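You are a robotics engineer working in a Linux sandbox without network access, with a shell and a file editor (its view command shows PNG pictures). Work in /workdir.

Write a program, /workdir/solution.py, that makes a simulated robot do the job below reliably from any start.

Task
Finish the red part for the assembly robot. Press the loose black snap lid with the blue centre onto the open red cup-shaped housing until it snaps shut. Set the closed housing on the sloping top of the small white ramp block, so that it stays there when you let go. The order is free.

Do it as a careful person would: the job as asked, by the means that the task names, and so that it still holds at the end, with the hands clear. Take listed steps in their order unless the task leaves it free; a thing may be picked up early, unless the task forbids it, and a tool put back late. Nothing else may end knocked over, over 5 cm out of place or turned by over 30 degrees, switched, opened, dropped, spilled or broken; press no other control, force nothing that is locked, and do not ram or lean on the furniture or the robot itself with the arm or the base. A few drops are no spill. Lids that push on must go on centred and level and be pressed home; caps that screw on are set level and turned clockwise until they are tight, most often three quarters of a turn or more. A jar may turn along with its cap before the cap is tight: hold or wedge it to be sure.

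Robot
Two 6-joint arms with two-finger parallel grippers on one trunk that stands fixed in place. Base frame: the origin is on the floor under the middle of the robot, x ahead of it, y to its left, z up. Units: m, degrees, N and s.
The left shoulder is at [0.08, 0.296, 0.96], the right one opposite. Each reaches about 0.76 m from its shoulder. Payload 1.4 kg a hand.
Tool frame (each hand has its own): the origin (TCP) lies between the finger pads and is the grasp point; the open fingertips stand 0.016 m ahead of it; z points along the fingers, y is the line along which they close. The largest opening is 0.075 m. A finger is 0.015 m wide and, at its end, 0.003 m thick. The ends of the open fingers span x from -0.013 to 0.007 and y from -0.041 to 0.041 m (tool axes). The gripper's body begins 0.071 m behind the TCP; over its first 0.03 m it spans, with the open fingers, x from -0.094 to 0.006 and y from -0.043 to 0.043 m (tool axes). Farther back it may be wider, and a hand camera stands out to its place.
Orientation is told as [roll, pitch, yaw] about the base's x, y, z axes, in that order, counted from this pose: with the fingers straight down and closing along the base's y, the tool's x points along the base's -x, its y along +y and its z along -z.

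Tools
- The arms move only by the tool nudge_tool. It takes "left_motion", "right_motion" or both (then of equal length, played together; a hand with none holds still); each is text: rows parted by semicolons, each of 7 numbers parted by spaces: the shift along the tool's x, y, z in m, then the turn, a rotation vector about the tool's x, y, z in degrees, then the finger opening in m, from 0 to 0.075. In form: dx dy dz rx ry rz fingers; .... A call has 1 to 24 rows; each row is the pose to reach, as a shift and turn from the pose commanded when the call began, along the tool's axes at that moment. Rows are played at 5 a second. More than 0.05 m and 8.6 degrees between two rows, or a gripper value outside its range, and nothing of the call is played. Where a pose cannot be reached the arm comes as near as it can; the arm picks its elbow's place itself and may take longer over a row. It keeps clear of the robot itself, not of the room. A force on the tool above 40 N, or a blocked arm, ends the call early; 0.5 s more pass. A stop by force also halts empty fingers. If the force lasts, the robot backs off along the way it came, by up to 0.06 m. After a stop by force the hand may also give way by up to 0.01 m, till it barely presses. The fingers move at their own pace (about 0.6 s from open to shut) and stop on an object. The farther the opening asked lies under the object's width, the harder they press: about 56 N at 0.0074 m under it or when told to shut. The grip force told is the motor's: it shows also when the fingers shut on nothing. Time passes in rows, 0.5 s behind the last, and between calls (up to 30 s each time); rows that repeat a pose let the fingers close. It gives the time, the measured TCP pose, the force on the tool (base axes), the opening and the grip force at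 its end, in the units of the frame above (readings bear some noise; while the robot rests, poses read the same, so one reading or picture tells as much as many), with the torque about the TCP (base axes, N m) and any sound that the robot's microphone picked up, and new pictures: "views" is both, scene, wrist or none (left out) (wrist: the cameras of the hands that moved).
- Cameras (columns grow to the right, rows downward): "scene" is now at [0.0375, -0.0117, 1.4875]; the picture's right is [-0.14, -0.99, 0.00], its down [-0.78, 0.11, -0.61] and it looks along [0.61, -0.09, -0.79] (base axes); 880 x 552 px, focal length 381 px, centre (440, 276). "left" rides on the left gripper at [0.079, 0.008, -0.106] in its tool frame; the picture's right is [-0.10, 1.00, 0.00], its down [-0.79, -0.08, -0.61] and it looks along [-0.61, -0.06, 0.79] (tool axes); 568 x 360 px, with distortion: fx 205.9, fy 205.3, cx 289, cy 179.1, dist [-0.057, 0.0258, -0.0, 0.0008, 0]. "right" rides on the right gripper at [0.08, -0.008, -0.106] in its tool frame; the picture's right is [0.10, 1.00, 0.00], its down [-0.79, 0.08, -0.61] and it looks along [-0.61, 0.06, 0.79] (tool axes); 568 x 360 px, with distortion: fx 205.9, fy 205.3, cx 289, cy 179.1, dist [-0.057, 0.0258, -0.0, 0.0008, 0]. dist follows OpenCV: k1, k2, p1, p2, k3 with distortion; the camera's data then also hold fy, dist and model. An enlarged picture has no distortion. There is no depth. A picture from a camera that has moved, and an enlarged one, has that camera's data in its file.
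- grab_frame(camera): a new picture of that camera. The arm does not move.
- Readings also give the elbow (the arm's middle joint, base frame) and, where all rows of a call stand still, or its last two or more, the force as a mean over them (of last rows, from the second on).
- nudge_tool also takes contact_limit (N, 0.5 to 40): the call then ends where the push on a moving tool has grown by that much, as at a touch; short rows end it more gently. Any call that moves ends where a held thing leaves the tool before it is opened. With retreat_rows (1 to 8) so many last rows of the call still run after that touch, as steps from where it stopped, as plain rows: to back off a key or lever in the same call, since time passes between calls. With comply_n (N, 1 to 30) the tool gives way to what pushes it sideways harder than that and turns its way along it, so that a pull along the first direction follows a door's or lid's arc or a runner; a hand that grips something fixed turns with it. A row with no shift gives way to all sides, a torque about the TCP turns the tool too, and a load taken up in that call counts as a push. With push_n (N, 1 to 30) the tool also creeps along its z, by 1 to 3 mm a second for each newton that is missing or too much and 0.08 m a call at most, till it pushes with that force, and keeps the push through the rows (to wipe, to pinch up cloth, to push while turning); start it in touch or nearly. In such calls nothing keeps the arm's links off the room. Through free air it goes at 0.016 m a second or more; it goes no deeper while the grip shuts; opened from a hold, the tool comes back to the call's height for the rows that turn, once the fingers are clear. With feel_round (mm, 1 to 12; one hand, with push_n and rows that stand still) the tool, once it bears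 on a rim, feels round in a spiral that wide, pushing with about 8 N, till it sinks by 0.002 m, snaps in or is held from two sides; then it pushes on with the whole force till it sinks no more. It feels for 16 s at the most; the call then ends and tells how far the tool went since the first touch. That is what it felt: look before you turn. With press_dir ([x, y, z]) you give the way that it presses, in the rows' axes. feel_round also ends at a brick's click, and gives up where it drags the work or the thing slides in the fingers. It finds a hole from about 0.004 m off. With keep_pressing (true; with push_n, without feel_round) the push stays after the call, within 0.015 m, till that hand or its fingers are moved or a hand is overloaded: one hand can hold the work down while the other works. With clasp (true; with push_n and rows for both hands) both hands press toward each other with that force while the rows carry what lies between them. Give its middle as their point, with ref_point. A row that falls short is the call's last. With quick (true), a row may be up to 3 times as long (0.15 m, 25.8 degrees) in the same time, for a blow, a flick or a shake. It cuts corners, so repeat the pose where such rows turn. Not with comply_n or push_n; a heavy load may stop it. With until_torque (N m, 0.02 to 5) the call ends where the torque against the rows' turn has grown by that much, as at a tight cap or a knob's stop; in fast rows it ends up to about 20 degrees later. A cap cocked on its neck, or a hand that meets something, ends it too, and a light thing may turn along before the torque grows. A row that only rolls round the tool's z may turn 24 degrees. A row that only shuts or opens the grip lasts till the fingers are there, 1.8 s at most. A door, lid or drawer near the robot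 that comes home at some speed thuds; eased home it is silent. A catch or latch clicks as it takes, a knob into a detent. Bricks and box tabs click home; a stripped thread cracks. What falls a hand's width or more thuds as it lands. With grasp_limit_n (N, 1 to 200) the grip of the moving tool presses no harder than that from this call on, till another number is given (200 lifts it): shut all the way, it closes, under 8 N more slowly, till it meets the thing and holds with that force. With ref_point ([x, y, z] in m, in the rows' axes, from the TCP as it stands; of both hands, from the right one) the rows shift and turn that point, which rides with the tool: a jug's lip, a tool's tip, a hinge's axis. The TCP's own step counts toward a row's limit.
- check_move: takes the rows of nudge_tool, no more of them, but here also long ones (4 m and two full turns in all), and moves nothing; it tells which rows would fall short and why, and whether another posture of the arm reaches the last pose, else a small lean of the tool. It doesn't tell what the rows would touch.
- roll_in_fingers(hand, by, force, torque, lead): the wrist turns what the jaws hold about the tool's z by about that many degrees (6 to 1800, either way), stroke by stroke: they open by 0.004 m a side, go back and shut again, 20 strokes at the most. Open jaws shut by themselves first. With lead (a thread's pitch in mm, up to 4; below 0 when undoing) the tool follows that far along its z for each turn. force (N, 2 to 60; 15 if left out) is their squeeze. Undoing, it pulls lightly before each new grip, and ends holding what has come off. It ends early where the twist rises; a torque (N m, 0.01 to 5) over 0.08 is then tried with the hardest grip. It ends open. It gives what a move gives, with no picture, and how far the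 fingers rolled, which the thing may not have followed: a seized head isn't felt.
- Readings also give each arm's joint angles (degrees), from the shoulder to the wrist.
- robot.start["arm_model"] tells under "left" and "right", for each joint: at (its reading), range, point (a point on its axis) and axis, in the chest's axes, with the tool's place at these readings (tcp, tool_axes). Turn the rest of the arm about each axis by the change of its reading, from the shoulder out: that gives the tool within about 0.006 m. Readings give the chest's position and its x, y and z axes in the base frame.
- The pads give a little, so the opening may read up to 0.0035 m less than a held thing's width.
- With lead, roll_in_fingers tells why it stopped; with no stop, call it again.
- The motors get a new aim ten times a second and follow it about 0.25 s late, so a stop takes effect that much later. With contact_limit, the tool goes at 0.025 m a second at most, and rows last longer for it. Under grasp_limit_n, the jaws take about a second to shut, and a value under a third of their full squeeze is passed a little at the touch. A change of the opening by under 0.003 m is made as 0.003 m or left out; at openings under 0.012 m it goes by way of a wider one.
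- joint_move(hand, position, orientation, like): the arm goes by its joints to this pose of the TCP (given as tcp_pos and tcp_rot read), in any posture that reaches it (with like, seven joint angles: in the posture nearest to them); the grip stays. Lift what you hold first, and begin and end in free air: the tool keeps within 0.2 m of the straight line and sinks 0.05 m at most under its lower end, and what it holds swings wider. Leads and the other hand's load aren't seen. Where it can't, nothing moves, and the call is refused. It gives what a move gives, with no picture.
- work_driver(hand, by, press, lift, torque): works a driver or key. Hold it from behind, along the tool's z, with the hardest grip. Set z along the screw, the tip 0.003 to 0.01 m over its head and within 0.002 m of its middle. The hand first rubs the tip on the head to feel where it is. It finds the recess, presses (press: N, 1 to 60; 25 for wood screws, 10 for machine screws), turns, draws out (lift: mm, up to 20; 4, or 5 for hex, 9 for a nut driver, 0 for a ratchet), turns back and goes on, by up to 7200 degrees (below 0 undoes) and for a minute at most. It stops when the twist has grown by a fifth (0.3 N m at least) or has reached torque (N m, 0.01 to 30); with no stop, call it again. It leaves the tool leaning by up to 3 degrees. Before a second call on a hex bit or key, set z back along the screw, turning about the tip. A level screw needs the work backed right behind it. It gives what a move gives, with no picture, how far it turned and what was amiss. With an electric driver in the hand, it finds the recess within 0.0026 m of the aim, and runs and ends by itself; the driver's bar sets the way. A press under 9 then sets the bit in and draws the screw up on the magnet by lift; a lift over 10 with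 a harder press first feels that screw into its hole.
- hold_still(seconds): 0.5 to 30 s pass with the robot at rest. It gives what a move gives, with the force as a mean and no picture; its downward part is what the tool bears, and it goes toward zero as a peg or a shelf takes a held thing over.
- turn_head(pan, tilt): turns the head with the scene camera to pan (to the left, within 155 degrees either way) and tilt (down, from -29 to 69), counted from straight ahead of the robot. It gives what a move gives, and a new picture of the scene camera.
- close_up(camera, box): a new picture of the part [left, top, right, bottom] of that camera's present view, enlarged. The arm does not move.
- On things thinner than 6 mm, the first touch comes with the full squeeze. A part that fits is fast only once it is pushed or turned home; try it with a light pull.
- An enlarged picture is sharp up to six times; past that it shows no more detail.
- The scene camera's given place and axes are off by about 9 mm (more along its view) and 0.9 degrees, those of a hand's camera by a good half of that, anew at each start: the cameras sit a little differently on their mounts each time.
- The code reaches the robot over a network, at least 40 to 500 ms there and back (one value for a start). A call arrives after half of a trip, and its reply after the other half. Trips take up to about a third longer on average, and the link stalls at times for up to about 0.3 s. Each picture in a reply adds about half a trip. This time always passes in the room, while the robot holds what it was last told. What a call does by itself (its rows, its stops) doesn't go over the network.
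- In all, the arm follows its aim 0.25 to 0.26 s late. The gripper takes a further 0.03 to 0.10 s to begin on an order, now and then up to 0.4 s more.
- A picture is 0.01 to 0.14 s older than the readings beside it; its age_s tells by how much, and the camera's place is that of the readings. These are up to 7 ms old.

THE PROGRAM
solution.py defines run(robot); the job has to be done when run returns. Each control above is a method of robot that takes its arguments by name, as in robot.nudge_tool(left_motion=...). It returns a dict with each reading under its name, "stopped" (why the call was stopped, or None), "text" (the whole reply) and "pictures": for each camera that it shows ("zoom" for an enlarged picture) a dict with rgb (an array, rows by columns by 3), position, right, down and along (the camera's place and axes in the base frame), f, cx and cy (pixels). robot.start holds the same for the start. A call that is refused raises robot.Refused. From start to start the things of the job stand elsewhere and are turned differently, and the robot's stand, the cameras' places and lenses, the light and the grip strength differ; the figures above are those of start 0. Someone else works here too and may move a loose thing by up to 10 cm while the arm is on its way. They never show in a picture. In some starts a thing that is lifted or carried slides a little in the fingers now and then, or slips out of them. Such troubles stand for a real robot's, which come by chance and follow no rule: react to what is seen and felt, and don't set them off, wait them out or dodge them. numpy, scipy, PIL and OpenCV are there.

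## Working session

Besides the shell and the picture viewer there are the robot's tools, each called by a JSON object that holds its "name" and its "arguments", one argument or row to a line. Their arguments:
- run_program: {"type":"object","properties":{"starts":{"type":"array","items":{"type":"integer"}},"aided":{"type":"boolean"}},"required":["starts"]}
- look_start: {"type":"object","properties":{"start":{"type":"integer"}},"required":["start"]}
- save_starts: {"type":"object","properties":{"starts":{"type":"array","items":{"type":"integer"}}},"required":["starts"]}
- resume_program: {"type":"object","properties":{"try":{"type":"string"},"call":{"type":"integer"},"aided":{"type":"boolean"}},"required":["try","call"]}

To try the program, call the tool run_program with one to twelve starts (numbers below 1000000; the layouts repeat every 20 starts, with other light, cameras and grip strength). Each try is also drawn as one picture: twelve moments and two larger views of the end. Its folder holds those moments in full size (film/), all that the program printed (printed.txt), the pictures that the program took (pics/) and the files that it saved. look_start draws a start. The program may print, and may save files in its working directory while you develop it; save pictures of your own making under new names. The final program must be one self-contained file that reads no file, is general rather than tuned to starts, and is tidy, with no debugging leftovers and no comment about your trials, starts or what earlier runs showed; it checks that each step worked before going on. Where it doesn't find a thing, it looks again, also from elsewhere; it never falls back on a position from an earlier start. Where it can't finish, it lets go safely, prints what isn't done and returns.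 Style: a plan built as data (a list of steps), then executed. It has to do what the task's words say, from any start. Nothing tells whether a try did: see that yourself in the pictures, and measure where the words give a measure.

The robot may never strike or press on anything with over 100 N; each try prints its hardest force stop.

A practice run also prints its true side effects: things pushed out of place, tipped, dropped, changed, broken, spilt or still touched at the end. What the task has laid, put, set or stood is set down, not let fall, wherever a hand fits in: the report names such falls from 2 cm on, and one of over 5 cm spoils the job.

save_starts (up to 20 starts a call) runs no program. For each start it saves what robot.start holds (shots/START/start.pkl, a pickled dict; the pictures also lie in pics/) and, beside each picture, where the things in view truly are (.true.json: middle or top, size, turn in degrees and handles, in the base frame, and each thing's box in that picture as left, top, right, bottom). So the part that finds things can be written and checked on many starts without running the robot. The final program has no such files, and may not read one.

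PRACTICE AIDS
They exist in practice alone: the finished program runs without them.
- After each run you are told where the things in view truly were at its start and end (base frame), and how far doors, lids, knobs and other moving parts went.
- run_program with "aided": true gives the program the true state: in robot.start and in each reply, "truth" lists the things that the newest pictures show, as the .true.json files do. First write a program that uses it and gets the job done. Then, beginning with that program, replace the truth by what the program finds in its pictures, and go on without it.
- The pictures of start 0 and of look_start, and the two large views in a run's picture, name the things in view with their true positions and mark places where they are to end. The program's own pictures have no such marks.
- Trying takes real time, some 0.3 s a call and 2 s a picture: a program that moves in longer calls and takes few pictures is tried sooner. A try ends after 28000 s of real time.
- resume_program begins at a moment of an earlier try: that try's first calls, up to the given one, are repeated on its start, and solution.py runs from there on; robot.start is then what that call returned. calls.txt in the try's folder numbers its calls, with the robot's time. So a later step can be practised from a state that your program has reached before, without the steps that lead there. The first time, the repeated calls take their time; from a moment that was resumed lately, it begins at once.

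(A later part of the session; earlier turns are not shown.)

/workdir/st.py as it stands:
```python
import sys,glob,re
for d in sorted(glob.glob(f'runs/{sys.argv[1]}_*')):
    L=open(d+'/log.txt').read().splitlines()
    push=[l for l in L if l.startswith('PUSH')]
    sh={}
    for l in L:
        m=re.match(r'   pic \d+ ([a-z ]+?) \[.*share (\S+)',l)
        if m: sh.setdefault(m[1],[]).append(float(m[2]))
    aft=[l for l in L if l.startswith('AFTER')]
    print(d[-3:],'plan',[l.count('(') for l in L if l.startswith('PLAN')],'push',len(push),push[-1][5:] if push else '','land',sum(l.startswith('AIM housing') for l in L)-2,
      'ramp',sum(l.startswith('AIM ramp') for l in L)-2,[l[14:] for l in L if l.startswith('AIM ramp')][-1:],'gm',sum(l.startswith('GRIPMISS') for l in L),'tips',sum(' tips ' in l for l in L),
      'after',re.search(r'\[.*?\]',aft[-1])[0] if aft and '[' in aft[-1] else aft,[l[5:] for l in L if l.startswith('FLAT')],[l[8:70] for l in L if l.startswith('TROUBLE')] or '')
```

{"name": "run_program", "arguments": {
  "starts": [387,388,389,390,392,393,394,395,396,397,398,399]
}}

```text
start 387: the program ran to its end; ended at 161 s after 140 calls; force stops 0; side effects: none; picture: runs/048_start387/film.png
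truly, at the start (base frame, m): flanged housing middle [0.483, -0.061, 0.932], turned 68.0 degrees; steep ramp block middle [0.518, 0.089, 0.938], turned 138.0 degrees; card box middle [0.645, 0.238, 0.95], turned 21.0 degrees; bench scale tare button middle [0.594, -0.61, 0.939], slid to -0.0 (shut 0.0, open 0.002); snap lid middle [0.5, -0.16, 0.925], turned 0.0 degrees; fixture board middle [0.669, 0.474, 0.923], turned 0.0 degrees
truly, at the end (base frame, m): flanged housing middle [0.515, 0.1, 0.951], turned 82.0 degrees; steep ramp block middle [0.518, 0.089, 0.938], turned 138.0 degrees; workpiece middle [0.499, 0.71, 0.933], turned 50.0 degrees; workpiece middle [0.473, 0.746, 0.933], turned 0.0 degrees; bench scale tare button middle [0.594, -0.61, 0.939], slid to -0.0 (shut 0.0, open 0.002); small plastic case middle [0.407, 0.568, 0.662], turned 0.0 degrees; fixture board middle [0.669, 0.474, 0.923], turned 0.0 degrees; blue kit tray middle [0.665, -0.355, 0.926], turned 0.0 degrees; workpiece middle [0.665, -0.33, 0.936], turned 120.0 degrees
truly, parts that move: bench scale tare button slides from 0 (shut) to 2 (open) mm: -0 at the start, -0 to -0 on the way, -0 at the end
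Done: the lid is snapped shut and the closed housing stands on the ramp.

start 388: the program ran to its end; ended at 232 s after 163 calls; force stops 0; side effects: none; picture: runs/048_start388/film.png
truly, at the start (base frame, m): flanged housing middle [0.531, -0.01, 0.932], turned -26.0 degrees; steep ramp block middle [0.452, 0.053, 0.938], turned -6.0 degrees; card box middle [0.645, 0.338, 0.95], turned 21.0 degrees; snap lid middle [0.5, -0.183, 0.925], turned 0.0 degrees; bench scale tare button middle [0.594, -0.633, 0.939], slid to -0.0 (shut 0.0, open 0.002); blue kit tray middle [0.665, -0.378, 0.926], turned 0.0 degrees
truly, at the end (base frame, m): flanged housing middle [0.491, -0.032, 0.951], turned -26.0 degrees; steep ramp block middle [0.48, -0.028, 0.938], turned 7.0 degrees; bench scale tare button middle [0.594, -0.633, 0.939], slid to -0.0 (shut 0.0, open 0.002); card box middle [0.645, 0.338, 0.95], turned 21.0 degrees; blue kit tray middle [0.665, -0.378, 0.926], turned 0.0 degrees; workpiece middle [0.499, 0.81, 0.933], turned 50.0 degrees; workpiece middle [0.665, -0.353, 0.936], turned 120.0 degrees; fixture board middle [0.669, 0.574, 0.923], turned 0.0 degrees
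truly, parts that move: bench scale tare button slides from 0 (shut) to 2 (open) mm: -0 at the start, -0 to -0 on the way, -0 at the end; feed belt key slides from 0 (shut) to 3 (open) mm: -0 at the start, -0 to -0 on the way, -0 at the end; place key slides from 0 (shut) to 3 (open) mm: -0 at the start, -0 to -0 on the way, -0 at the end; index key slides from 0 (shut) to 3 (open) mm: -0 at the start, -0 to -0 on the way, -0 at the end
A step failed: a part has been moved.
Done: the lid is snapped shut and the closed housing stands on the ramp.

start 389: the program ran to its end; ended at 212 s after 162 calls; force stops 0; side effects: none; picture: runs/048_start389/film.png
truly, at the start (base frame, m): flanged housing middle [0.497, -0.052, 0.932], turned 106.0 degrees; steep ramp block middle [0.485, 0.156, 0.938], turned 56.0 degrees; card box middle [0.645, 0.338, 0.95], turned 21.0 degrees; bench scale tare button middle [0.594, -0.575, 0.939], slid to -0.0 (shut 0.0, open 0.002); snap lid middle [0.5, -0.125, 0.925], turned 0.0 degrees
truly, at the end (base frame, m): flanged housing middle [0.492, 0.163, 0.951], turned 126.0 degrees; steep ramp block middle [0.485, 0.156, 0.938], turned 56.0 degrees; bench scale tare button middle [0.594, -0.575, 0.939], slid to -0.0 (shut 0.0, open 0.002); snap lid middle [0.495, 0.168, 0.964], turned 23.0 degrees; card box middle [0.645, 0.338, 0.95], turned 21.0 degrees; workpiece middle [0.499, 0.81, 0.933], turned 50.0 degrees; bench scale middle [0.68, -0.52, 0.929], turned -90.0 degrees
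truly, parts that move: bench scale tare button slides from 0 (shut) to 2 (open) mm: -0 at the start, -0 to -0 on the way, -0 at the end; feed belt key slides from 0 (shut) to 3 (open) mm: -0 at the start, -0 to -0 on the way, -0 at the end
Done: the lid is snapped shut and the closed housing stands on the ramp.

start 390: the program ran to its end; ended at 144 s after 137 calls; force stops 0; side effects: none; picture: runs/048_start390/film.png
truly, at the start (base frame, m): flanged housing middle [0.49, -0.06, 0.932], turned -90.0 degrees; steep ramp block middle [0.497, 0.088, 0.938], turned -134.0 degrees; card box middle [0.645, 0.338, 0.95], turned 21.0 degrees; snap lid middle [0.5, -0.171, 0.925], turned 0.0 degrees; bench scale tare button middle [0.594, -0.621, 0.939], slid to -0.0 (shut 0.0, open 0.002)
truly, at the end (base frame, m): flanged housing middle [0.487, 0.084, 0.951], turned -77.0 degrees; steep ramp block middle [0.497, 0.088, 0.938], turned -134.0 degrees; bench scale tare button middle [0.594, -0.621, 0.939], slid to -0.0 (shut 0.0, open 0.002); card box middle [0.645, 0.338, 0.95], turned 21.0 degrees; workpiece middle [0.499, 0.81, 0.933], turned 50.0 degrees; fixture board middle [0.669, 0.574, 0.923], turned 0.0 degrees; blue kit tray middle [0.665, -0.366, 0.926], turned 0.0 degrees; workpiece middle [0.665, -0.341, 0.936], turned 120.0 degrees; snap lid middle [0.483, 0.08, 0.964], turned 23.0 degrees; small plastic case middle [0.407, 0.668, 0.662], turned 0.0 degrees
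truly, parts that move: bench scale tare button slides from 0 (shut) to 2 (open) mm: -0 at the start, -0 to -0 on the way, -0 at the end; feed belt key slides from 0 (shut) to 3 (open) mm: -0 at the start, -0 to -0 on the way, -0 at the end; place key slides from 0 (shut) to 3 (open) mm: -0 at the start, -0 to -0 on the way, -0 at the end
Done: the lid is snapped shut and the closed housing stands on the ramp.

start 392: the program ran to its end; ended at 252 s after 229 calls; force stops 0; side effects: none; picture: runs/048_start392/film.png
truly, at the start (base frame, m): flanged housing middle [0.539, 0.066, 0.932], turned -66.0 degrees; steep ramp block middle [0.429, 0.203, 0.938], turned -93.0 degrees; card box middle [0.645, 0.288, 0.95], turned 21.0 degrees; bench scale tare button middle [0.594, -0.553, 0.939], slid to -0.0 (shut 0.0, open 0.002); fixture board middle [0.669, 0.524, 0.923], turned 0.0 degrees
truly, at the end (base frame, m): flanged housing middle [0.425, 0.193, 0.951], turned -47.0 degrees; steep ramp block middle [0.429, 0.202, 0.938], turned -93.0 degrees; snap lid middle [0.425, 0.187, 0.964], turned 44.0 degrees; bench scale tare button middle [0.594, -0.553, 0.939], slid to -0.0 (shut 0.0, open 0.002); workpiece middle [0.499, 0.76, 0.933], turned 50.0 degrees; workpiece middle [0.473, 0.796, 0.933], turned 0.0 degrees; small plastic case middle [0.407, 0.618, 0.662], turned 0.0 degrees; fixture board middle [0.669, 0.524, 0.923], turned 0.0 degrees; bench scale middle [0.68, -0.498, 0.929], turned -90.0 degrees; card box middle [0.645, 0.288, 0.95], turned 21.0 degrees
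truly, parts that move: bench scale tare button slides from 0 (shut) to 2 (open) mm: -0 at the start, -0 to -0 on the way, -0 at the end
A step failed: the housing is not where it was.
A step failed: the left hand was stopped: stopped in row 17 (left hand): the held thing left the tool; the commanded pose is now the measured one.
Done: the lid is snapped shut and the closed housing stands on the ramp.

start 393: the program ran to its end; ended at 273 s after 202 calls; force stops 0; side effects: none; picture: runs/048_start393/film.png
truly, at the start (base frame, m): flanged housing middle [0.48, 0.004, 0.932], turned -56.0 degrees; steep ramp block middle [0.513, 0.176, 0.938], turned 158.0 degrees; card box middle [0.645, 0.338, 0.95], turned 21.0 degrees; snap lid middle [0.5, -0.173, 0.925], turned 0.0 degrees; bench scale tare button middle [0.594, -0.623, 0.939], slid to -0.0 (shut 0.0, open 0.002)
truly, at the end (base frame, m): flanged housing middle [0.505, 0.183, 0.951], turned -36.0 degrees; steep ramp block middle [0.512, 0.176, 0.938], turned 158.0 degrees; snap lid middle [0.5, 0.186, 0.964], turned 53.0 degrees; bench scale tare button middle [0.594, -0.623, 0.939], slid to -0.0 (shut 0.0, open 0.002); card box middle [0.645, 0.338, 0.95], turned 21.0 degrees; workpiece middle [0.499, 0.81, 0.933], turned 50.0 degrees; blue kit tray middle [0.665, -0.368, 0.926], turned 0.0 degrees; workpiece middle [0.665, -0.343, 0.936], turned 120.0 degrees; fixture board middle [0.669, 0.574, 0.923], turned 0.0 degrees
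truly, parts that move: bench scale tare button slides from 0 (shut) to 2 (open) mm: -0 at the start, -0 to -0 on the way, -0 at the end; feed belt key slides from 0 (shut) to 3 (open) mm: -0 at the start, -0 to -0 on the way, -0 at the end; place key slides from 0 (shut) to 3 (open) mm: -0 at the start, -0 to -0 on the way, -0 at the end
A step failed: the housing is hard to reach.
Done: the lid is snapped shut and the closed housing stands on the ramp.

start 394: the program ran to its end; ended at 97 s after 99 calls; force stops 0; side effects: none; picture: runs/048_start394/film.png
truly, at the start (base frame, m): flanged housing middle [0.534, 0.161, 0.932], turned -86.0 degrees; steep ramp block middle [0.438, 0.165, 0.938], turned 2.0 degrees; card box middle [0.645, 0.388, 0.95], turned 21.0 degrees; snap lid middle [0.5, 0.013, 0.925], turned 0.0 degrees; bench scale tare button middle [0.594, -0.437, 0.939], slid to -0.0 (shut 0.0, open 0.002)
truly, at the end (base frame, m): flanged housing middle [0.448, 0.161, 0.951], turned -87.0 degrees; steep ramp block middle [0.438, 0.165, 0.938], turned 2.0 degrees; snap lid middle [0.453, 0.162, 0.964], turned 18.0 degrees; bench scale tare button middle [0.594, -0.437, 0.939], slid to -0.0 (shut 0.0, open 0.002); card box middle [0.645, 0.388, 0.95], turned 21.0 degrees
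truly, parts that move: bench scale tare button slides from 0 (shut) to 2 (open) mm: -0 at the start, -0 to -0 on the way, -0 at the end
Done: the lid is snapped shut and the closed housing stands on the ramp.

start 395: the program ran to its end; ended at 221 s after 156 calls; force stops 0; side effects: none; picture: runs/048_start395/film.png
truly, at the start (base frame, m): flanged housing middle [0.508, 0.031, 0.932], turned -104.0 degrees; steep ramp block middle [0.559, 0.201, 0.938], turned -14.0 degrees; bench scale tare button middle [0.594, -0.531, 0.939], slid to -0.0 (shut 0.0, open 0.002); card box middle [0.645, 0.438, 0.95], turned 21.0 degrees; snap lid middle [0.5, -0.081, 0.925], turned 0.0 degrees
truly, at the end (base frame, m): flanged housing middle [0.568, 0.194, 0.951], turned -89.0 degrees; steep ramp block middle [0.56, 0.201, 0.938], turned -14.0 degrees; bench scale tare button middle [0.594, -0.531, 0.939], slid to -0.0 (shut 0.0, open 0.002); card box middle [0.645, 0.438, 0.95], turned 21.0 degrees; snap lid middle [0.573, 0.193, 0.964], turned 47.0 degrees; gauge probe middle [0.655, -0.625, 1.092], slid to -0.0 (shut 0.0, open 0.05)
truly, parts that move: bench scale tare button slides from 0 (shut) to 2 (open) mm: -0 at the start, -0 to -0 on the way, -0 at the end; feed belt key slides from 0 (shut) to 3 (open) mm: -0 at the start, -0 to -0 on the way, -0 at the end; gauge probe slides from 0 (shut) to 50 (open) mm: -0 at the start, -0 to -0 on the way, -0 at the end; place key slides from 0 (shut) to 3 (open) mm: -0 at the start, -0 to -0 on the way, -0 at the end; index key slides from 0 (shut) to 3 (open) mm: -0 at the start, -0 to -0 on the way, -0 at the end
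Done: the lid is snapped shut and the closed housing stands on the ramp.

start 396: the program ran to its end; ended at 128 s after 116 calls; force stops 0; side effects: none; picture: runs/048_start396/film.png
truly, at the start (base frame, m): flanged housing middle [0.498, 0.092, 0.932], turned -173.0 degrees; steep ramp block middle [0.492, 0.36, 0.938], turned -34.0 degrees; snap lid middle [0.5, 0.025, 0.925], turned 0.0 degrees; card box middle [0.645, 0.388, 0.95], turned 21.0 degrees; bench scale tare button middle [0.594, -0.425, 0.939], slid to -0.0 (shut 0.0, open 0.002)
truly, at the end (base frame, m): flanged housing middle [0.498, 0.351, 0.951], turned -146.0 degrees; steep ramp block middle [0.492, 0.36, 0.938], turned -34.0 degrees; snap lid middle [0.502, 0.348, 0.964], turned 50.0 degrees; bench scale tare button middle [0.594, -0.425, 0.939], slid to -0.0 (shut 0.0, open 0.002); card box middle [0.645, 0.388, 0.95], turned 21.0 degrees
truly, parts that move: bench scale tare button slides from 0 (shut) to 2 (open) mm: -0 at the start, -0 to -0 on the way, -0 at the end
Done: the lid is snapped shut and the closed housing stands on the ramp.

start 397: the program ran to its end; ended at 233 s after 189 calls; force stops 0; side effects: none; picture: runs/048_start397/film.png
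truly, at the start (base frame, m): flanged housing middle [0.502, -0.059, 0.932], turned 82.0 degrees; steep ramp block middle [0.52, 0.049, 0.938], turned 23.0 degrees; card box middle [0.645, 0.238, 0.95], turned 21.0 degrees; fixture board middle [0.669, 0.474, 0.923], turned 0.0 degrees; snap lid middle [0.5, -0.135, 0.925], turned 0.0 degrees
truly, at the end (base frame, m): flanged housing middle [0.531, 0.049, 0.951], turned 88.0 degrees; steep ramp block middle [0.52, 0.049, 0.938], turned 23.0 degrees; workpiece middle [0.499, 0.71, 0.933], turned 50.0 degrees; workpiece middle [0.473, 0.746, 0.933], turned 0.0 degrees; bench scale tare button middle [0.594, -0.585, 0.939], slid to -0.0 (shut 0.0, open 0.002); small plastic case middle [0.407, 0.568, 0.662], turned 0.0 degrees; fixture board middle [0.669, 0.474, 0.923], turned 0.0 degrees; blue kit tray middle [0.665, -0.33, 0.926], turned 0.0 degrees; bench scale middle [0.68, -0.53, 0.929], turned -90.0 degrees; workpiece middle [0.665, -0.305, 0.936], turned 120.0 degrees
truly, parts that move: bench scale tare button slides from 0 (shut) to 2 (open) mm: -0 at the start, -0 to -0 on the way, -0 at the end
Done: the lid is snapped shut and the closed housing stands on the ramp.

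start 398: the program ran to its end; ended at 189 s after 166 calls; force stops 0; side effects: none; picture: runs/048_start398/film.png
truly, at the start (base frame, m): flanged housing middle [0.56, 0.097, 0.932], turned -35.0 degrees; steep ramp block middle [0.432, 0.126, 0.938], turned -175.0 degrees; card box middle [0.645, 0.338, 0.95], turned 21.0 degrees; bench scale tare button middle [0.594, -0.515, 0.939], slid to -0.0 (shut 0.0, open 0.002); snap lid middle [0.5, -0.065, 0.925], turned 0.0 degrees
truly, at the end (base frame, m): flanged housing middle [0.422, 0.127, 0.951], turned -37.0 degrees; steep ramp block middle [0.432, 0.126, 0.938], turned -175.0 degrees; bench scale tare button middle [0.594, -0.515, 0.939], slid to -0.0 (shut 0.0, open 0.002); snap lid middle [0.416, 0.127, 0.964], turned 35.0 degrees; card box middle [0.645, 0.338, 0.95], turned 21.0 degrees; bench scale middle [0.68, -0.46, 0.929], turned -90.0 degrees; fixture board middle [0.669, 0.574, 0.923], turned 0.0 degrees
truly, parts that move: bench scale tare button slides from 0 (shut) to 2 (open) mm: -0 at the start, -0 to -0 on the way, -0 at the end
Done: the lid is snapped shut and the closed housing stands on the ramp.

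start 399: the program ran to its end; ended at 128 s after 109 calls; force stops 0; side effects: none; picture: runs/048_start399/film.png
truly, at the start (base frame, m): flanged housing middle [0.456, -0.086, 0.932], turned -138.0 degrees; steep ramp block middle [0.495, 0.101, 0.938], turned -64.0 degrees; card box middle [0.645, 0.338, 0.95], turned 21.0 degrees; snap lid middle [0.5, -0.187, 0.925], turned 0.0 degrees
truly, at the end (base frame, m): flanged housing middle [0.496, 0.09, 0.951], turned -121.0 degrees; steep ramp block middle [0.495, 0.101, 0.938], turned -64.0 degrees; bench scale tare button middle [0.594, -0.637, 0.939], slid to -0.0 (shut 0.0, open 0.002); card box middle [0.645, 0.338, 0.95], turned 21.0 degrees; workpiece middle [0.499, 0.81, 0.933], turned 50.0 degrees; blue kit tray middle [0.665, -0.382, 0.926], turned 0.0 degrees
truly, parts that move: bench scale tare button slides from 0 (shut) to 2 (open) mm: -0 at the start, -0 to -0 on the way, -0 at the end; feed belt key slides from 0 (shut) to 3 (open) mm: -0 at the start, -0 to -0 on the way, -0 at the end; place key slides from 0 (shut) to 3 (open) mm: -0 at the start, -0 to -0 on the way, -0 at the end
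Done: the lid is snapped shut and the closed housing stands on the ramp.
```

```bash
cd /workdir; python3 st.py 048 | cut -c1-230; grep -n -E "^(PLAN|STEP|TROUBLE|ARRIVE|GRIP )" runs/048_start392/log.txt | cut -c1-150; n=$(grep -n "held thing" runs/048_start392/log.txt | cut -d: -f1); sed -n "$((n-8)),$((n+8))p" runs/048_start392/log.txt | cut -c1-190
```

```text
387 plan [2] push 5 18.0 True land 1 ramp 1 ['0.0'] gm 10 tips 6 after [-0.18 -0.02  0.19] ['[ 0.8 -2.   0.7] 0.7 1.0 0.78'] 
388 plan [3, 2] push 2 16.0 True land 1 ramp 2 ['0.0'] gm 9 tips 3 after [ 0.43  0.02 -0.31] ['[ 1.  -0.3 -1.2] 0.4 -1.0 0.77'] ['a part has been moved']
389 plan [2] push 5 18.0 True land 6 ramp 1 ['0.0'] gm 5 tips 6 after [-0.06 -0.01  0.09] ['[ 0.1  2.5 -0.5] 0.5 -0.3 0.81'] 
390 plan [2] push 5 16.0 True land 3 ramp 1 ['0.0'] gm 6 tips 6 after [-0.17  0.01 -0.1 ] ['[-0.2 -0.3 -0.6] 0.2 -0.5 0.91'] 
392 plan [3, 3, 2] push 9 16.0 True land 4 ramp 1 ['0.0'] gm 7 tips 6 after [ 0.3   0.02 -0.17] ['[ 0.2  0.9 -0.6] 0.2 -0.6 0.8'] ['the housing is not where it was', 'the left hand was stopped: stopped in row 17 (left hand): the '
393 plan [2, 2] push 2 22.0 True land 6 ramp 1 ['0.0'] gm 15 tips 6 after [ 0.1   0.02 -0.26] ['[ 0.5  0.3 -0.3] 1.4 0.3 0.73'] ['the housing is hard to reach']
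394 plan [2] push 1 24.0 True land 2 ramp 1 ['0.0'] gm 6 tips 3 after [-0.12  0.06 -0.05] ['[-0.3  0.6  0.2] 1.7 0.9 0.85'] 
395 plan [3] push 2 20.0 True land 2 ramp 1 ['8.0'] gm 10 tips 6 after [ 0.55  0.01 -0.33] ['[ 0.6 -0.6 -0.6] 0.4 -0.5 0.81'] 
396 plan [2] push 3 16.0 True land 2 ramp 2 ['0.0'] gm 4 tips 3 after [-0.02  0.02  0.06] ['[ 0.5  0.3 -1. ] 0.2 -0.9 0.6'] 
397 plan [2] push 6 16.0 True land 5 ramp 1 ['0.0'] gm 15 tips 6 after [ 0.28 -0.02 -0.2 ] ['[ 0.4 -0.2 -0.2] 0.8 0.2 0.77'] 
398 plan [3] push 3 20.0 True land 2 ramp 1 ['0.0'] gm 8 tips 6 after [ 0.28  0.01 -0.2 ] ['[-0.6  1.8 -0.8] 0.1 -0.8 0.77'] 
399 plan [2] push 1 16.0 True land 1 ramp 2 ['0.0'] gm 9 tips 6 after [ 0.12 -0.    0.02] ['[ 1.1  0.9 -1.5] 0.4 -1.3 0.81'] 
8:PLAN [('l', 'housing', 'free spot'), ('r', 'lid', 'housing'), ('l', 'closed housing', 'ramp')]
9:STEP pick left housing free spot
23:ARRIVE housing [ 16. -12.  -4.]
27:TROUBLE the housing is not where it was
39:PLAN [('l', 'housing', 'free spot'), ('r', 'lid', 'housing'), ('l', 'closed housing', 'ramp')]
40:STEP pick left housing free spot
47:ARRIVE housing [ 17. -11.  -4.]
60:GRIP housing [ 0.9 -0.2  9.3]
61:STEP set_down left housing free spot
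66:TROUBLE the left hand was stopped: stopped in row 17 (left hand): the held thing left the tool; the commanded pose is now the measured one
78:PLAN [('r', 'lid', 'housing'), ('l', 'closed housing', 'ramp')]
79:STEP pick right lid housing
93:ARRIVE lid [ 10. -10.  -1.]
106:GRIP lid [-0.   0.1  4.2]
107:STEP press_home right lid housing
117:ARRIVE housing [1. 5. 2.]
285:STEP review right lid housing
296:STEP pick left closed housing ramp
301:ARRIVE closed housing [13. -8. -3.]
317:GRIP closed housing [-0.7  0.6 26.3]
318:STEP set_on_ramp left closed housing ramp
328:ARRIVE ramp [4. 4. 2.]
354:STEP review left closed housing ramp
   l t48.1 at [572.4 155.2 941.7] q [16.7 49.6 43.6 61.4 92.7 -0.8] lag [0.   0.58 0.2  0.   0.   0.1 ] F [-2.15, 0.91, 0.31] w 0.0377 58.8 
   pic 22 housing [0.5731 0.155  0.9158] lean [ 0. -0.] share 0.89
GRIP housing [ 0.9 -0.2  9.3]
STEP set_down left housing free spot
AIM free spot lean 0.0
   l t50.9 at [571.2 156.4 960.1] q [16.6 44.  50.3 56.6 92.6 -1. ] lag [ 0.1  -0.97  0.63 -0.6   0.1   0.2 ] F [5.5, -0.8, 0.6] w 0.0366 58.8 
      miss r,t,z [-0.3  0.8 -1.6]
   pic 23 housing [0.5691 0.1562 0.9335] lean [-2.7 -2.5] share 0.94
TROUBLE the left hand was stopped: stopped in row 17 (left hand): the held thing left the tool; the commanded pose is now the measured one
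   l t57.4 at [ 397.9  -10.6 1010.2] q [43.7 29.1 62.1 63.2 92.9 -0.8] lag [ 0.1   0.5  -0.29  0.14  0.1   0.  ] F [-8.0, 8.1, -5.6] w 0.0 45.1 
      miss r,t,z [ 0.1  0.4 -1.4]
   l t62.1 at [ 246.1  454.8 1037.6] q [-38.7  -0.9  91.6  83.5  91.7   0.8] lag [ 0.11  0.26 -0.08 -0.11  0.53 -0.23] F [-3.5, -2.8, -4.3] w 0.075 0.2 
      miss r,t,z [-5.7 -1.   1.9]
   l t63.0 at [ 252.5  462.6 1034.4] q [-38.5   1.2  90.3  82.9  92.5  -0.2] lag [ 0.22 -0.29  0.2  -0.38  0.04  0.12] F [-1.4, -1.2, -1.2] w 0.075 0.1 
      miss r,t,z [ 4.3  0.9 -1.3]
   pic 24 ramp [0.4211 0.2114 0.9153] lean [ 0.3 -0. ] share 0.88
   pic 25 ramp [ 0.6127 -0.2616  0.9122] lean [ 1.9 -2.7] share 0.3
```

{"name": "run_program", "arguments": {
  "starts": [400,401,402,403,404,405,406,407,408,409,410,411]
}}

```text
start 400: the program ran to its end; ended at 182 s after 157 calls; force stops 0; side effects: none; picture: runs/049_start400/film.png
truly, at the start (base frame, m): flanged housing middle [0.514, -0.045, 0.932], turned 53.0 degrees; steep ramp block middle [0.576, 0.085, 0.938], turned 52.0 degrees; snap lid middle [0.55, -0.111, 0.925], turned 0.0 degrees; card box middle [0.695, 0.288, 0.95], turned 21.0 degrees; workpiece middle [0.715, -0.281, 0.936], turned 120.0 degrees; blue kit tray middle [0.715, -0.306, 0.926], turned 0.0 degrees
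truly, at the end (base frame, m): flanged housing middle [0.588, 0.088, 0.951], turned 65.0 degrees; steep ramp block middle [0.576, 0.085, 0.938], turned 52.0 degrees; bench scale tare button middle [0.644, -0.561, 0.939], slid to -0.0 (shut 0.0, open 0.002); workpiece middle [0.549, 0.76, 0.933], turned 50.0 degrees; workpiece middle [0.523, 0.796, 0.933], turned 0.0 degrees
truly, parts that move: bench scale tare button slides from 0 (shut) to 2 (open) mm: -0 at the start, -0 to -0 on the way, -0 at the end
Done: the lid is snapped shut and the closed housing stands on the ramp.

start 401: the program ran to its end; ended at 191 s after 145 calls; force stops 0; side effects: none; picture: runs/049_start401/film.png
truly, at the start (base frame, m): flanged housing middle [0.479, 0.077, 0.932], turned 113.0 degrees; steep ramp block middle [0.48, 0.168, 0.938], turned -149.0 degrees; card box middle [0.645, 0.288, 0.95], turned 21.0 degrees; bench scale tare button middle [0.594, -0.537, 0.939], slid to -0.0 (shut 0.0, open 0.002); fixture board middle [0.669, 0.524, 0.923], turned 0.0 degrees; snap lid middle [0.5, -0.087, 0.925], turned 0.0 degrees
truly, at the end (base frame, m): flanged housing middle [0.47, 0.165, 0.951], turned 125.0 degrees; steep ramp block middle [0.48, 0.168, 0.938], turned -149.0 degrees; bench scale tare button middle [0.594, -0.537, 0.939], slid to -0.0 (shut 0.0, open 0.002); snap lid middle [0.465, 0.162, 0.964], turned 45.0 degrees; workpiece middle [0.499, 0.76, 0.933], turned 50.0 degrees; small plastic case middle [0.407, 0.618, 0.662], turned 0.0 degrees; card box middle [0.645, 0.288, 0.95], turned 21.0 degrees; fixture board middle [0.669, 0.524, 0.923], turned 0.0 degrees; bench scale middle [0.68, -0.482, 0.929], turned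 -90.0 degrees
truly, parts that move: bench scale tare button slides from 0 (shut) to 2 (open) mm: -0 at the start, -0 to -0 on the way, -0 at the end
Done: the lid is snapped shut and the closed housing stands on the ramp.

start 402: the program ran to its end; ended at 206 s after 163 calls; force stops 0; side effects: none; picture: runs/049_start402/film.png
truly, at the start (base frame, m): flanged housing middle [0.555, 0.004, 0.932], turned -167.0 degrees; steep ramp block middle [0.478, 0.235, 0.938], turned -104.0 degrees; card box middle [0.645, 0.338, 0.95], turned 21.0 degrees; bench scale tare button middle [0.594, -0.514, 0.939], slid to -0.0 (shut 0.0, open 0.002); snap lid middle [0.5, -0.064, 0.925], turned 0.0 degrees
truly, at the end (base frame, m): flanged housing middle [0.471, 0.227, 0.951], turned -148.0 degrees; steep ramp block middle [0.478, 0.235, 0.938], turned -104.0 degrees; snap lid middle [0.47, 0.221, 0.964], turned 49.0 degrees; bench scale tare button middle [0.594, -0.514, 0.939], slid to -0.0 (shut 0.0, open 0.002); card box middle [0.645, 0.338, 0.95], turned 21.0 degrees; bench scale middle [0.68, -0.459, 0.929], turned -90.0 degrees; workpiece middle [0.499, 0.81, 0.933], turned 50.0 degrees; fixture board middle [0.669, 0.574, 0.923], turned 0.0 degrees
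truly, parts that move: bench scale tare button slides from 0 (shut) to 2 (open) mm: -0 at the start, -0 to -0 on the way, -0 at the end; feed belt key slides from 0 (shut) to 3 (open) mm: -0 at the start, -0 to -0 on the way, -0 at the end
Done: the lid is snapped shut and the closed housing stands on the ramp.

start 403: the program ran to its end; ended at 154 s after 100 calls; force stops 0; side effects: none; picture: runs/049_start403/film.png
truly, at the start (base frame, m): flanged housing middle [0.463, -0.079, 0.932], turned 124.0 degrees; steep ramp block middle [0.491, 0.164, 0.938], turned 13.0 degrees; card box middle [0.645, 0.338, 0.95], turned 21.0 degrees; bench scale tare button middle [0.594, -0.603, 0.939], slid to -0.0 (shut 0.0, open 0.002); snap lid middle [0.5, -0.153, 0.925], turned 0.0 degrees
truly, at the end (base frame, m): flanged housing middle [0.502, 0.16, 0.951], turned 143.0 degrees; steep ramp block middle [0.492, 0.164, 0.938], turned 13.0 degrees; bench scale tare button middle [0.594, -0.603, 0.939], slid to -0.0 (shut 0.0, open 0.002); snap lid middle [0.508, 0.162, 0.964], turned 34.0 degrees; card box middle [0.645, 0.338, 0.95], turned 21.0 degrees; workpiece middle [0.499, 0.81, 0.933], turned 50.0 degrees
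truly, parts that move: bench scale tare button slides from 0 (shut) to 2 (open) mm: -0 at the start, -0 to -0 on the way, -0 at the end; feed belt key slides from 0 (shut) to 3 (open) mm: -0 at the start, -0 to -0 on the way, -0 at the end; place key slides from 0 (shut) to 3 (open) mm: -0 at the start, -0 to -0 on the way, -0 at the end
Done: the lid is snapped shut and the closed housing stands on the ramp.

start 404: the program ran to its end; ended at 226 s after 177 calls; force stops 0; side effects: ramp steep was pushed out of place; picture: runs/049_start404/film.png
truly, at the start (base frame, m): flanged housing middle [0.476, -0.007, 0.932], turned -179.0 degrees; steep ramp block middle [0.489, 0.139, 0.938], turned -36.0 degrees; card box middle [0.645, 0.338, 0.95], turned 21.0 degrees; bench scale tare button middle [0.594, -0.624, 0.939], slid to -0.0 (shut 0.0, open 0.002); snap lid middle [0.5, -0.174, 0.925], turned 0.0 degrees
truly, at the end (base frame, m): flanged housing middle [0.446, 0.1, 0.951], turned -174.0 degrees; steep ramp block middle [0.438, 0.108, 0.938], turned -12.0 degrees; bench scale tare button middle [0.594, -0.624, 0.939], slid to -0.0 (shut 0.0, open 0.002); snap lid middle [0.452, 0.098, 0.964], turned 25.0 degrees; card box middle [0.645, 0.338, 0.95], turned 21.0 degrees; workpiece middle [0.499, 0.81, 0.933], turned 50.0 degrees; blue kit tray middle [0.665, -0.369, 0.926], turned 0.0 degrees; workpiece middle [0.665, -0.344, 0.936], turned 120.0 degrees; fixture board middle [0.669, 0.574, 0.923], turned 0.0 degrees
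truly, parts that move: bench scale tare button slides from 0 (shut) to 2 (open) mm: -0 at the start, -0 to -0 on the way, -0 at the end; feed belt key slides from 0 (shut) to 3 (open) mm: -0 at the start, -0 to -0 on the way, -0 at the end; place key slides from 0 (shut) to 3 (open) mm: -0 at the start, -0 to -0 on the way, -0 at the end
A step failed: the ramp is not where it was.
Done: the lid is snapped shut and the closed housing stands on the ramp.

start 405: the program ran to its end; ended at 425 s after 296 calls; force stops 0; side effects: none; picture: runs/049_start405/film.png
truly, at the start (base frame, m): flanged housing middle [0.423, 0.08, 0.932], turned 84.0 degrees; steep ramp block middle [0.49, 0.076, 0.938], turned -93.0 degrees; bench scale tare button middle [0.594, -0.518, 0.939], slid to -0.0 (shut 0.0, open 0.002); card box middle [0.645, 0.438, 0.95], turned 21.0 degrees; snap lid middle [0.5, -0.068, 0.925], turned 0.0 degrees
truly, at the end (base frame, m): flanged housing middle [0.487, 0.066, 0.951], turned 85.0 degrees; steep ramp block middle [0.49, 0.076, 0.938], turned -93.0 degrees; bench scale tare button middle [0.594, -0.518, 0.939], slid to -0.0 (shut 0.0, open 0.002); card box middle [0.645, 0.438, 0.95], turned 21.0 degrees; gauge probe middle [0.655, -0.625, 1.092], slid to -0.0 (shut 0.0, open 0.05); bench scale middle [0.68, -0.463, 0.929], turned -90.0 degrees
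truly, parts that move: bench scale tare button slides from 0 (shut) to 2 (open) mm: -0 at the start, -0 to -0 on the way, -0 at the end; gauge probe slides from 0 (shut) to 50 (open) mm: -0 at the start, -0 to -0 on the way, -0 at the end; feed belt key slides from 0 (shut) to 3 (open) mm: -0 at the start, -0 to -0 on the way, -0 at the end; place key slides from 0 (shut) to 3 (open) mm: -0 at the start, -0 to -0 on the way, -0 at the end
A step failed: the housing is hard to reach.
Done: the lid is snapped shut and the closed housing stands on the ramp.

start 406: the program ran to its end; ended at 240 s after 224 calls; force stops 0; side effects: none; picture: runs/049_start406/film.png
truly, at the start (base frame, m): flanged housing middle [0.487, 0.049, 0.932], turned 87.0 degrees; steep ramp block middle [0.47, 0.128, 0.938], turned -97.0 degrees; snap lid middle [0.55, -0.082, 0.925], turned 0.0 degrees; card box middle [0.695, 0.288, 0.95], turned 21.0 degrees; blue kit tray middle [0.715, -0.277, 0.926], turned 0.0 degrees; workpiece middle [0.715, -0.252, 0.936], turned 120.0 degrees; bench scale tare button middle [0.644, -0.532, 0.939], slid to -0.0 (shut 0.0, open 0.002)
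truly, at the end (base frame, m): flanged housing middle [0.467, 0.118, 0.951], turned 96.0 degrees; steep ramp block middle [0.47, 0.127, 0.938], turned -97.0 degrees; bench scale tare button middle [0.644, -0.532, 0.939], slid to -0.0 (shut 0.0, open 0.002); snap lid middle [0.466, 0.113, 0.964], turned 35.0 degrees; workpiece middle [0.549, 0.76, 0.933], turned 50.0 degrees; workpiece middle [0.523, 0.796, 0.933], turned 0.0 degrees
truly, parts that move: bench scale tare button slides from 0 (shut) to 2 (open) mm: -0 at the start, -0 to -0 on the way, -0 at the end
A step failed: the housing is not where it was.
Done: the lid is snapped shut and the closed housing stands on the ramp.

start 407: the program ran to its end; ended at 165 s after 138 calls; force stops 0; side effects: none; picture: runs/049_start407/film.png
truly, at the start (base frame, m): flanged housing middle [0.483, -0.061, 0.932], turned 68.0 degrees; steep ramp block middle [0.518, 0.089, 0.938], turned 138.0 degrees; card box middle [0.645, 0.238, 0.95], turned 21.0 degrees; snap lid middle [0.5, -0.16, 0.925], turned 0.0 degrees; fixture board middle [0.669, 0.474, 0.923], turned 0.0 degrees
truly, at the end (base frame, m): flanged housing middle [0.512, 0.1, 0.951], turned 77.0 degrees; steep ramp block middle [0.517, 0.09, 0.938], turned 138.0 degrees; workpiece middle [0.499, 0.71, 0.933], turned 50.0 degrees; workpiece middle [0.473, 0.746, 0.933], turned 0.0 degrees; bench scale tare button middle [0.594, -0.61, 0.939], slid to -0.0 (shut 0.0, open 0.002); small plastic case middle [0.407, 0.568, 0.662], turned 0.0 degrees; fixture board middle [0.669, 0.474, 0.923], turned 0.0 degrees; blue kit tray middle [0.665, -0.355, 0.926], turned 0.0 degrees; workpiece middle [0.665, -0.33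, 0.936], turned 120.0 degrees; bench scale middle [0.68, -0.555, 0.929], turned -90.0 degrees; snap lid middle [0.508, 0.104, 0.964], turned 26.0 degrees
truly, parts that move: bench scale tare button slides from 0 (shut) to 2 (open) mm: -0 at the start, -0 to -0 on the way, -0 at the end
Done: the lid is snapped shut and the closed housing stands on the ramp.

start 408: the program ran to its end; ended at 296 s after 199 calls; force stops 0; side effects: none; picture: runs/049_start408/film.png
truly, at the start (base frame, m): flanged housing middle [0.531, -0.01, 0.932], turned -26.0 degrees; steep ramp block middle [0.452, 0.053, 0.938], turned -6.0 degrees; card box middle [0.645, 0.338, 0.95], turned 21.0 degrees; snap lid middle [0.5, -0.183, 0.925], turned 0.0 degrees; bench scale tare button middle [0.594, -0.633, 0.939], slid to -0.0 (shut 0.0, open 0.002); blue kit tray middle [0.665, -0.378, 0.926], turned 0.0 degrees
truly, at the end (base frame, m): flanged housing middle [0.461, 0.044, 0.951], turned 1.0 degrees; steep ramp block middle [0.452, 0.053, 0.938], turned -6.0 degrees; bench scale tare button middle [0.594, -0.633, 0.939], slid to -0.0 (shut 0.0, open 0.002); card box middle [0.645, 0.338, 0.95], turned 21.0 degrees; blue kit tray middle [0.665, -0.378, 0.926], turned 0.0 degrees; workpiece middle [0.665, -0.353, 0.936], turned 120.0 degrees; workpiece middle [0.499, 0.81, 0.933], turned 50.0 degrees
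truly, parts that move: bench scale tare button slides from 0 (shut) to 2 (open) mm: -0 at the start, -0 to -0 on the way, -0 at the end; feed belt key slides from 0 (shut) to 3 (open) mm: -0 at the start, -0 to -0 on the way, -0 at the end; place key slides from 0 (shut) to 3 (open) mm: -0 at the start, -0 to -0 on the way, -0 at the end; index key slides from 0 (shut) to 3 (open) mm: -0 at the start, -0 to -0 on the way, -0 at the end
Done: the lid is snapped shut and the closed housing stands on the ramp.

start 409: the program ran to its end; ended at 233 s after 164 calls; force stops 0; side effects: none; picture: runs/049_start409/film.png
truly, at the start (base frame, m): flanged housing middle [0.497, -0.052, 0.932], turned 106.0 degrees; steep ramp block middle [0.485, 0.156, 0.938], turned 56.0 degrees; card box middle [0.645, 0.338, 0.95], turned 21.0 degrees; snap lid middle [0.5, -0.125, 0.925], turned 0.0 degrees
truly, at the end (base frame, m): flanged housing middle [0.496, 0.161, 0.951], turned 125.0 degrees; steep ramp block middle [0.485, 0.156, 0.938], turned 56.0 degrees; bench scale tare button middle [0.594, -0.575, 0.939], slid to -0.0 (shut 0.0, open 0.002); snap lid middle [0.499, 0.165, 0.964], turned 29.0 degrees; card box middle [0.645, 0.338, 0.95], turned 21.0 degrees; workpiece middle [0.499, 0.81, 0.933], turned 50.0 degrees; fixture board middle [0.669, 0.574, 0.923], turned 0.0 degrees; bench scale middle [0.68, -0.52, 0.929], turned -90.0 degrees
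truly, parts that move: bench scale tare button slides from 0 (shut) to 2 (open) mm: -0 at the start, -0 to -0 on the way, -0 at the end; feed belt key slides from 0 (shut) to 3 (open) mm: -0 at the start, -0 to -0 on the way, -0 at the end
A step failed: the housing is not where it was.
Done: the lid is snapped shut and the closed housing stands on the ramp.

start 410: the program ran to its end; ended at 275 s after 182 calls; force stops 0; side effects: none; picture: runs/049_start410/film.png
truly, at the start (base frame, m): flanged housing middle [0.49, -0.06, 0.932], turned -90.0 degrees; steep ramp block middle [0.497, 0.088, 0.938], turned -134.0 degrees; card box middle [0.645, 0.338, 0.95], turned 21.0 degrees; bench scale tare button middle [0.594, -0.621, 0.939], slid to -0.0 (shut 0.0, open 0.002); snap lid middle [0.5, -0.171, 0.925], turned 0.0 degrees
truly, at the end (base frame, m): flanged housing middle [0.586, 0.084, 0.951], turned -70.0 degrees; steep ramp block middle [0.596, 0.087, 0.938], turned -140.0 degrees; bench scale tare button middle [0.594, -0.621, 0.939], slid to -0.0 (shut 0.0, open 0.002); card box middle [0.645, 0.338, 0.95], turned 21.0 degrees; blue kit tray middle [0.665, -0.366, 0.926], turned 0.0 degrees; workpiece middle [0.499, 0.81, 0.933], turned 50.0 degrees; workpiece middle [0.665, -0.341, 0.936], turned 120.0 degrees; fixture board middle [0.669, 0.574, 0.923], turned 0.0 degrees; bench scale middle [0.68, -0.566, 0.929], turned -90.0 degrees; small plastic case middle [0.407, 0.668, 0.662], turned 0.0 degrees
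truly, parts that move: bench scale tare button slides from 0 (shut) to 2 (open) mm: -0 at the start, -0 to -0 on the way, -0 at the end; feed belt key slides from 0 (shut) to 3 (open) mm: -0 at the start, -0 to -0 on the way, -0 at the end; place key slides from 0 (shut) to 3 (open) mm: -0 at the start, -0 to -0 on the way, -0 at the end
A step failed: the fingers do not settle round the closed housing.
Done: the lid is snapped shut and the closed housing stands on the ramp.

start 411: the program ran to its end; ended at 327 s after 291 calls; force stops 0; side effects: none; picture: runs/049_start411/film.png
truly, at the start (base frame, m): flanged housing middle [0.476, 0.08, 0.932], turned 39.0 degrees; steep ramp block middle [0.515, 0.195, 0.938], turned 92.0 degrees; card box middle [0.645, 0.238, 0.95], turned 21.0 degrees; bench scale tare button middle [0.594, -0.579, 0.939], slid to -0.0 (shut 0.0, open 0.002); fixture board middle [0.669, 0.474, 0.923], turned 0.0 degrees; snap lid middle [0.5, -0.129, 0.925], turned 0.0 degrees
truly, at the end (base frame, m): flanged housing middle [0.519, 0.204, 0.951], turned 47.0 degrees; steep ramp block middle [0.515, 0.195, 0.938], turned 92.0 degrees; workpiece middle [0.499, 0.71, 0.933], turned 50.0 degrees; workpiece middle [0.473, 0.746, 0.933], turned 0.0 degrees; bench scale tare button middle [0.594, -0.579, 0.939], slid to -0.0 (shut 0.0, open 0.002); snap lid middle [0.519, 0.21, 0.964], turned 44.0 degrees; small plastic case middle [0.407, 0.568, 0.662], turned 0.0 degrees; bench scale middle [0.68, -0.524, 0.929], turned -90.0 degrees; blue kit tray middle [0.665, -0.324, 0.926], turned 0.0 degrees; fixture board middle [0.669, 0.474, 0.923], turned 0.0 degrees; workpiece middle [0.665, -0.299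, 0.936], turned 120.0 degrees
truly, parts that move: bench scale tare button slides from 0 (shut) to 2 (open) mm: -0 at the start, -0 to -0 on the way, -0 at the end
Done: the lid is snapped shut and the closed housing stands on the ramp.
```

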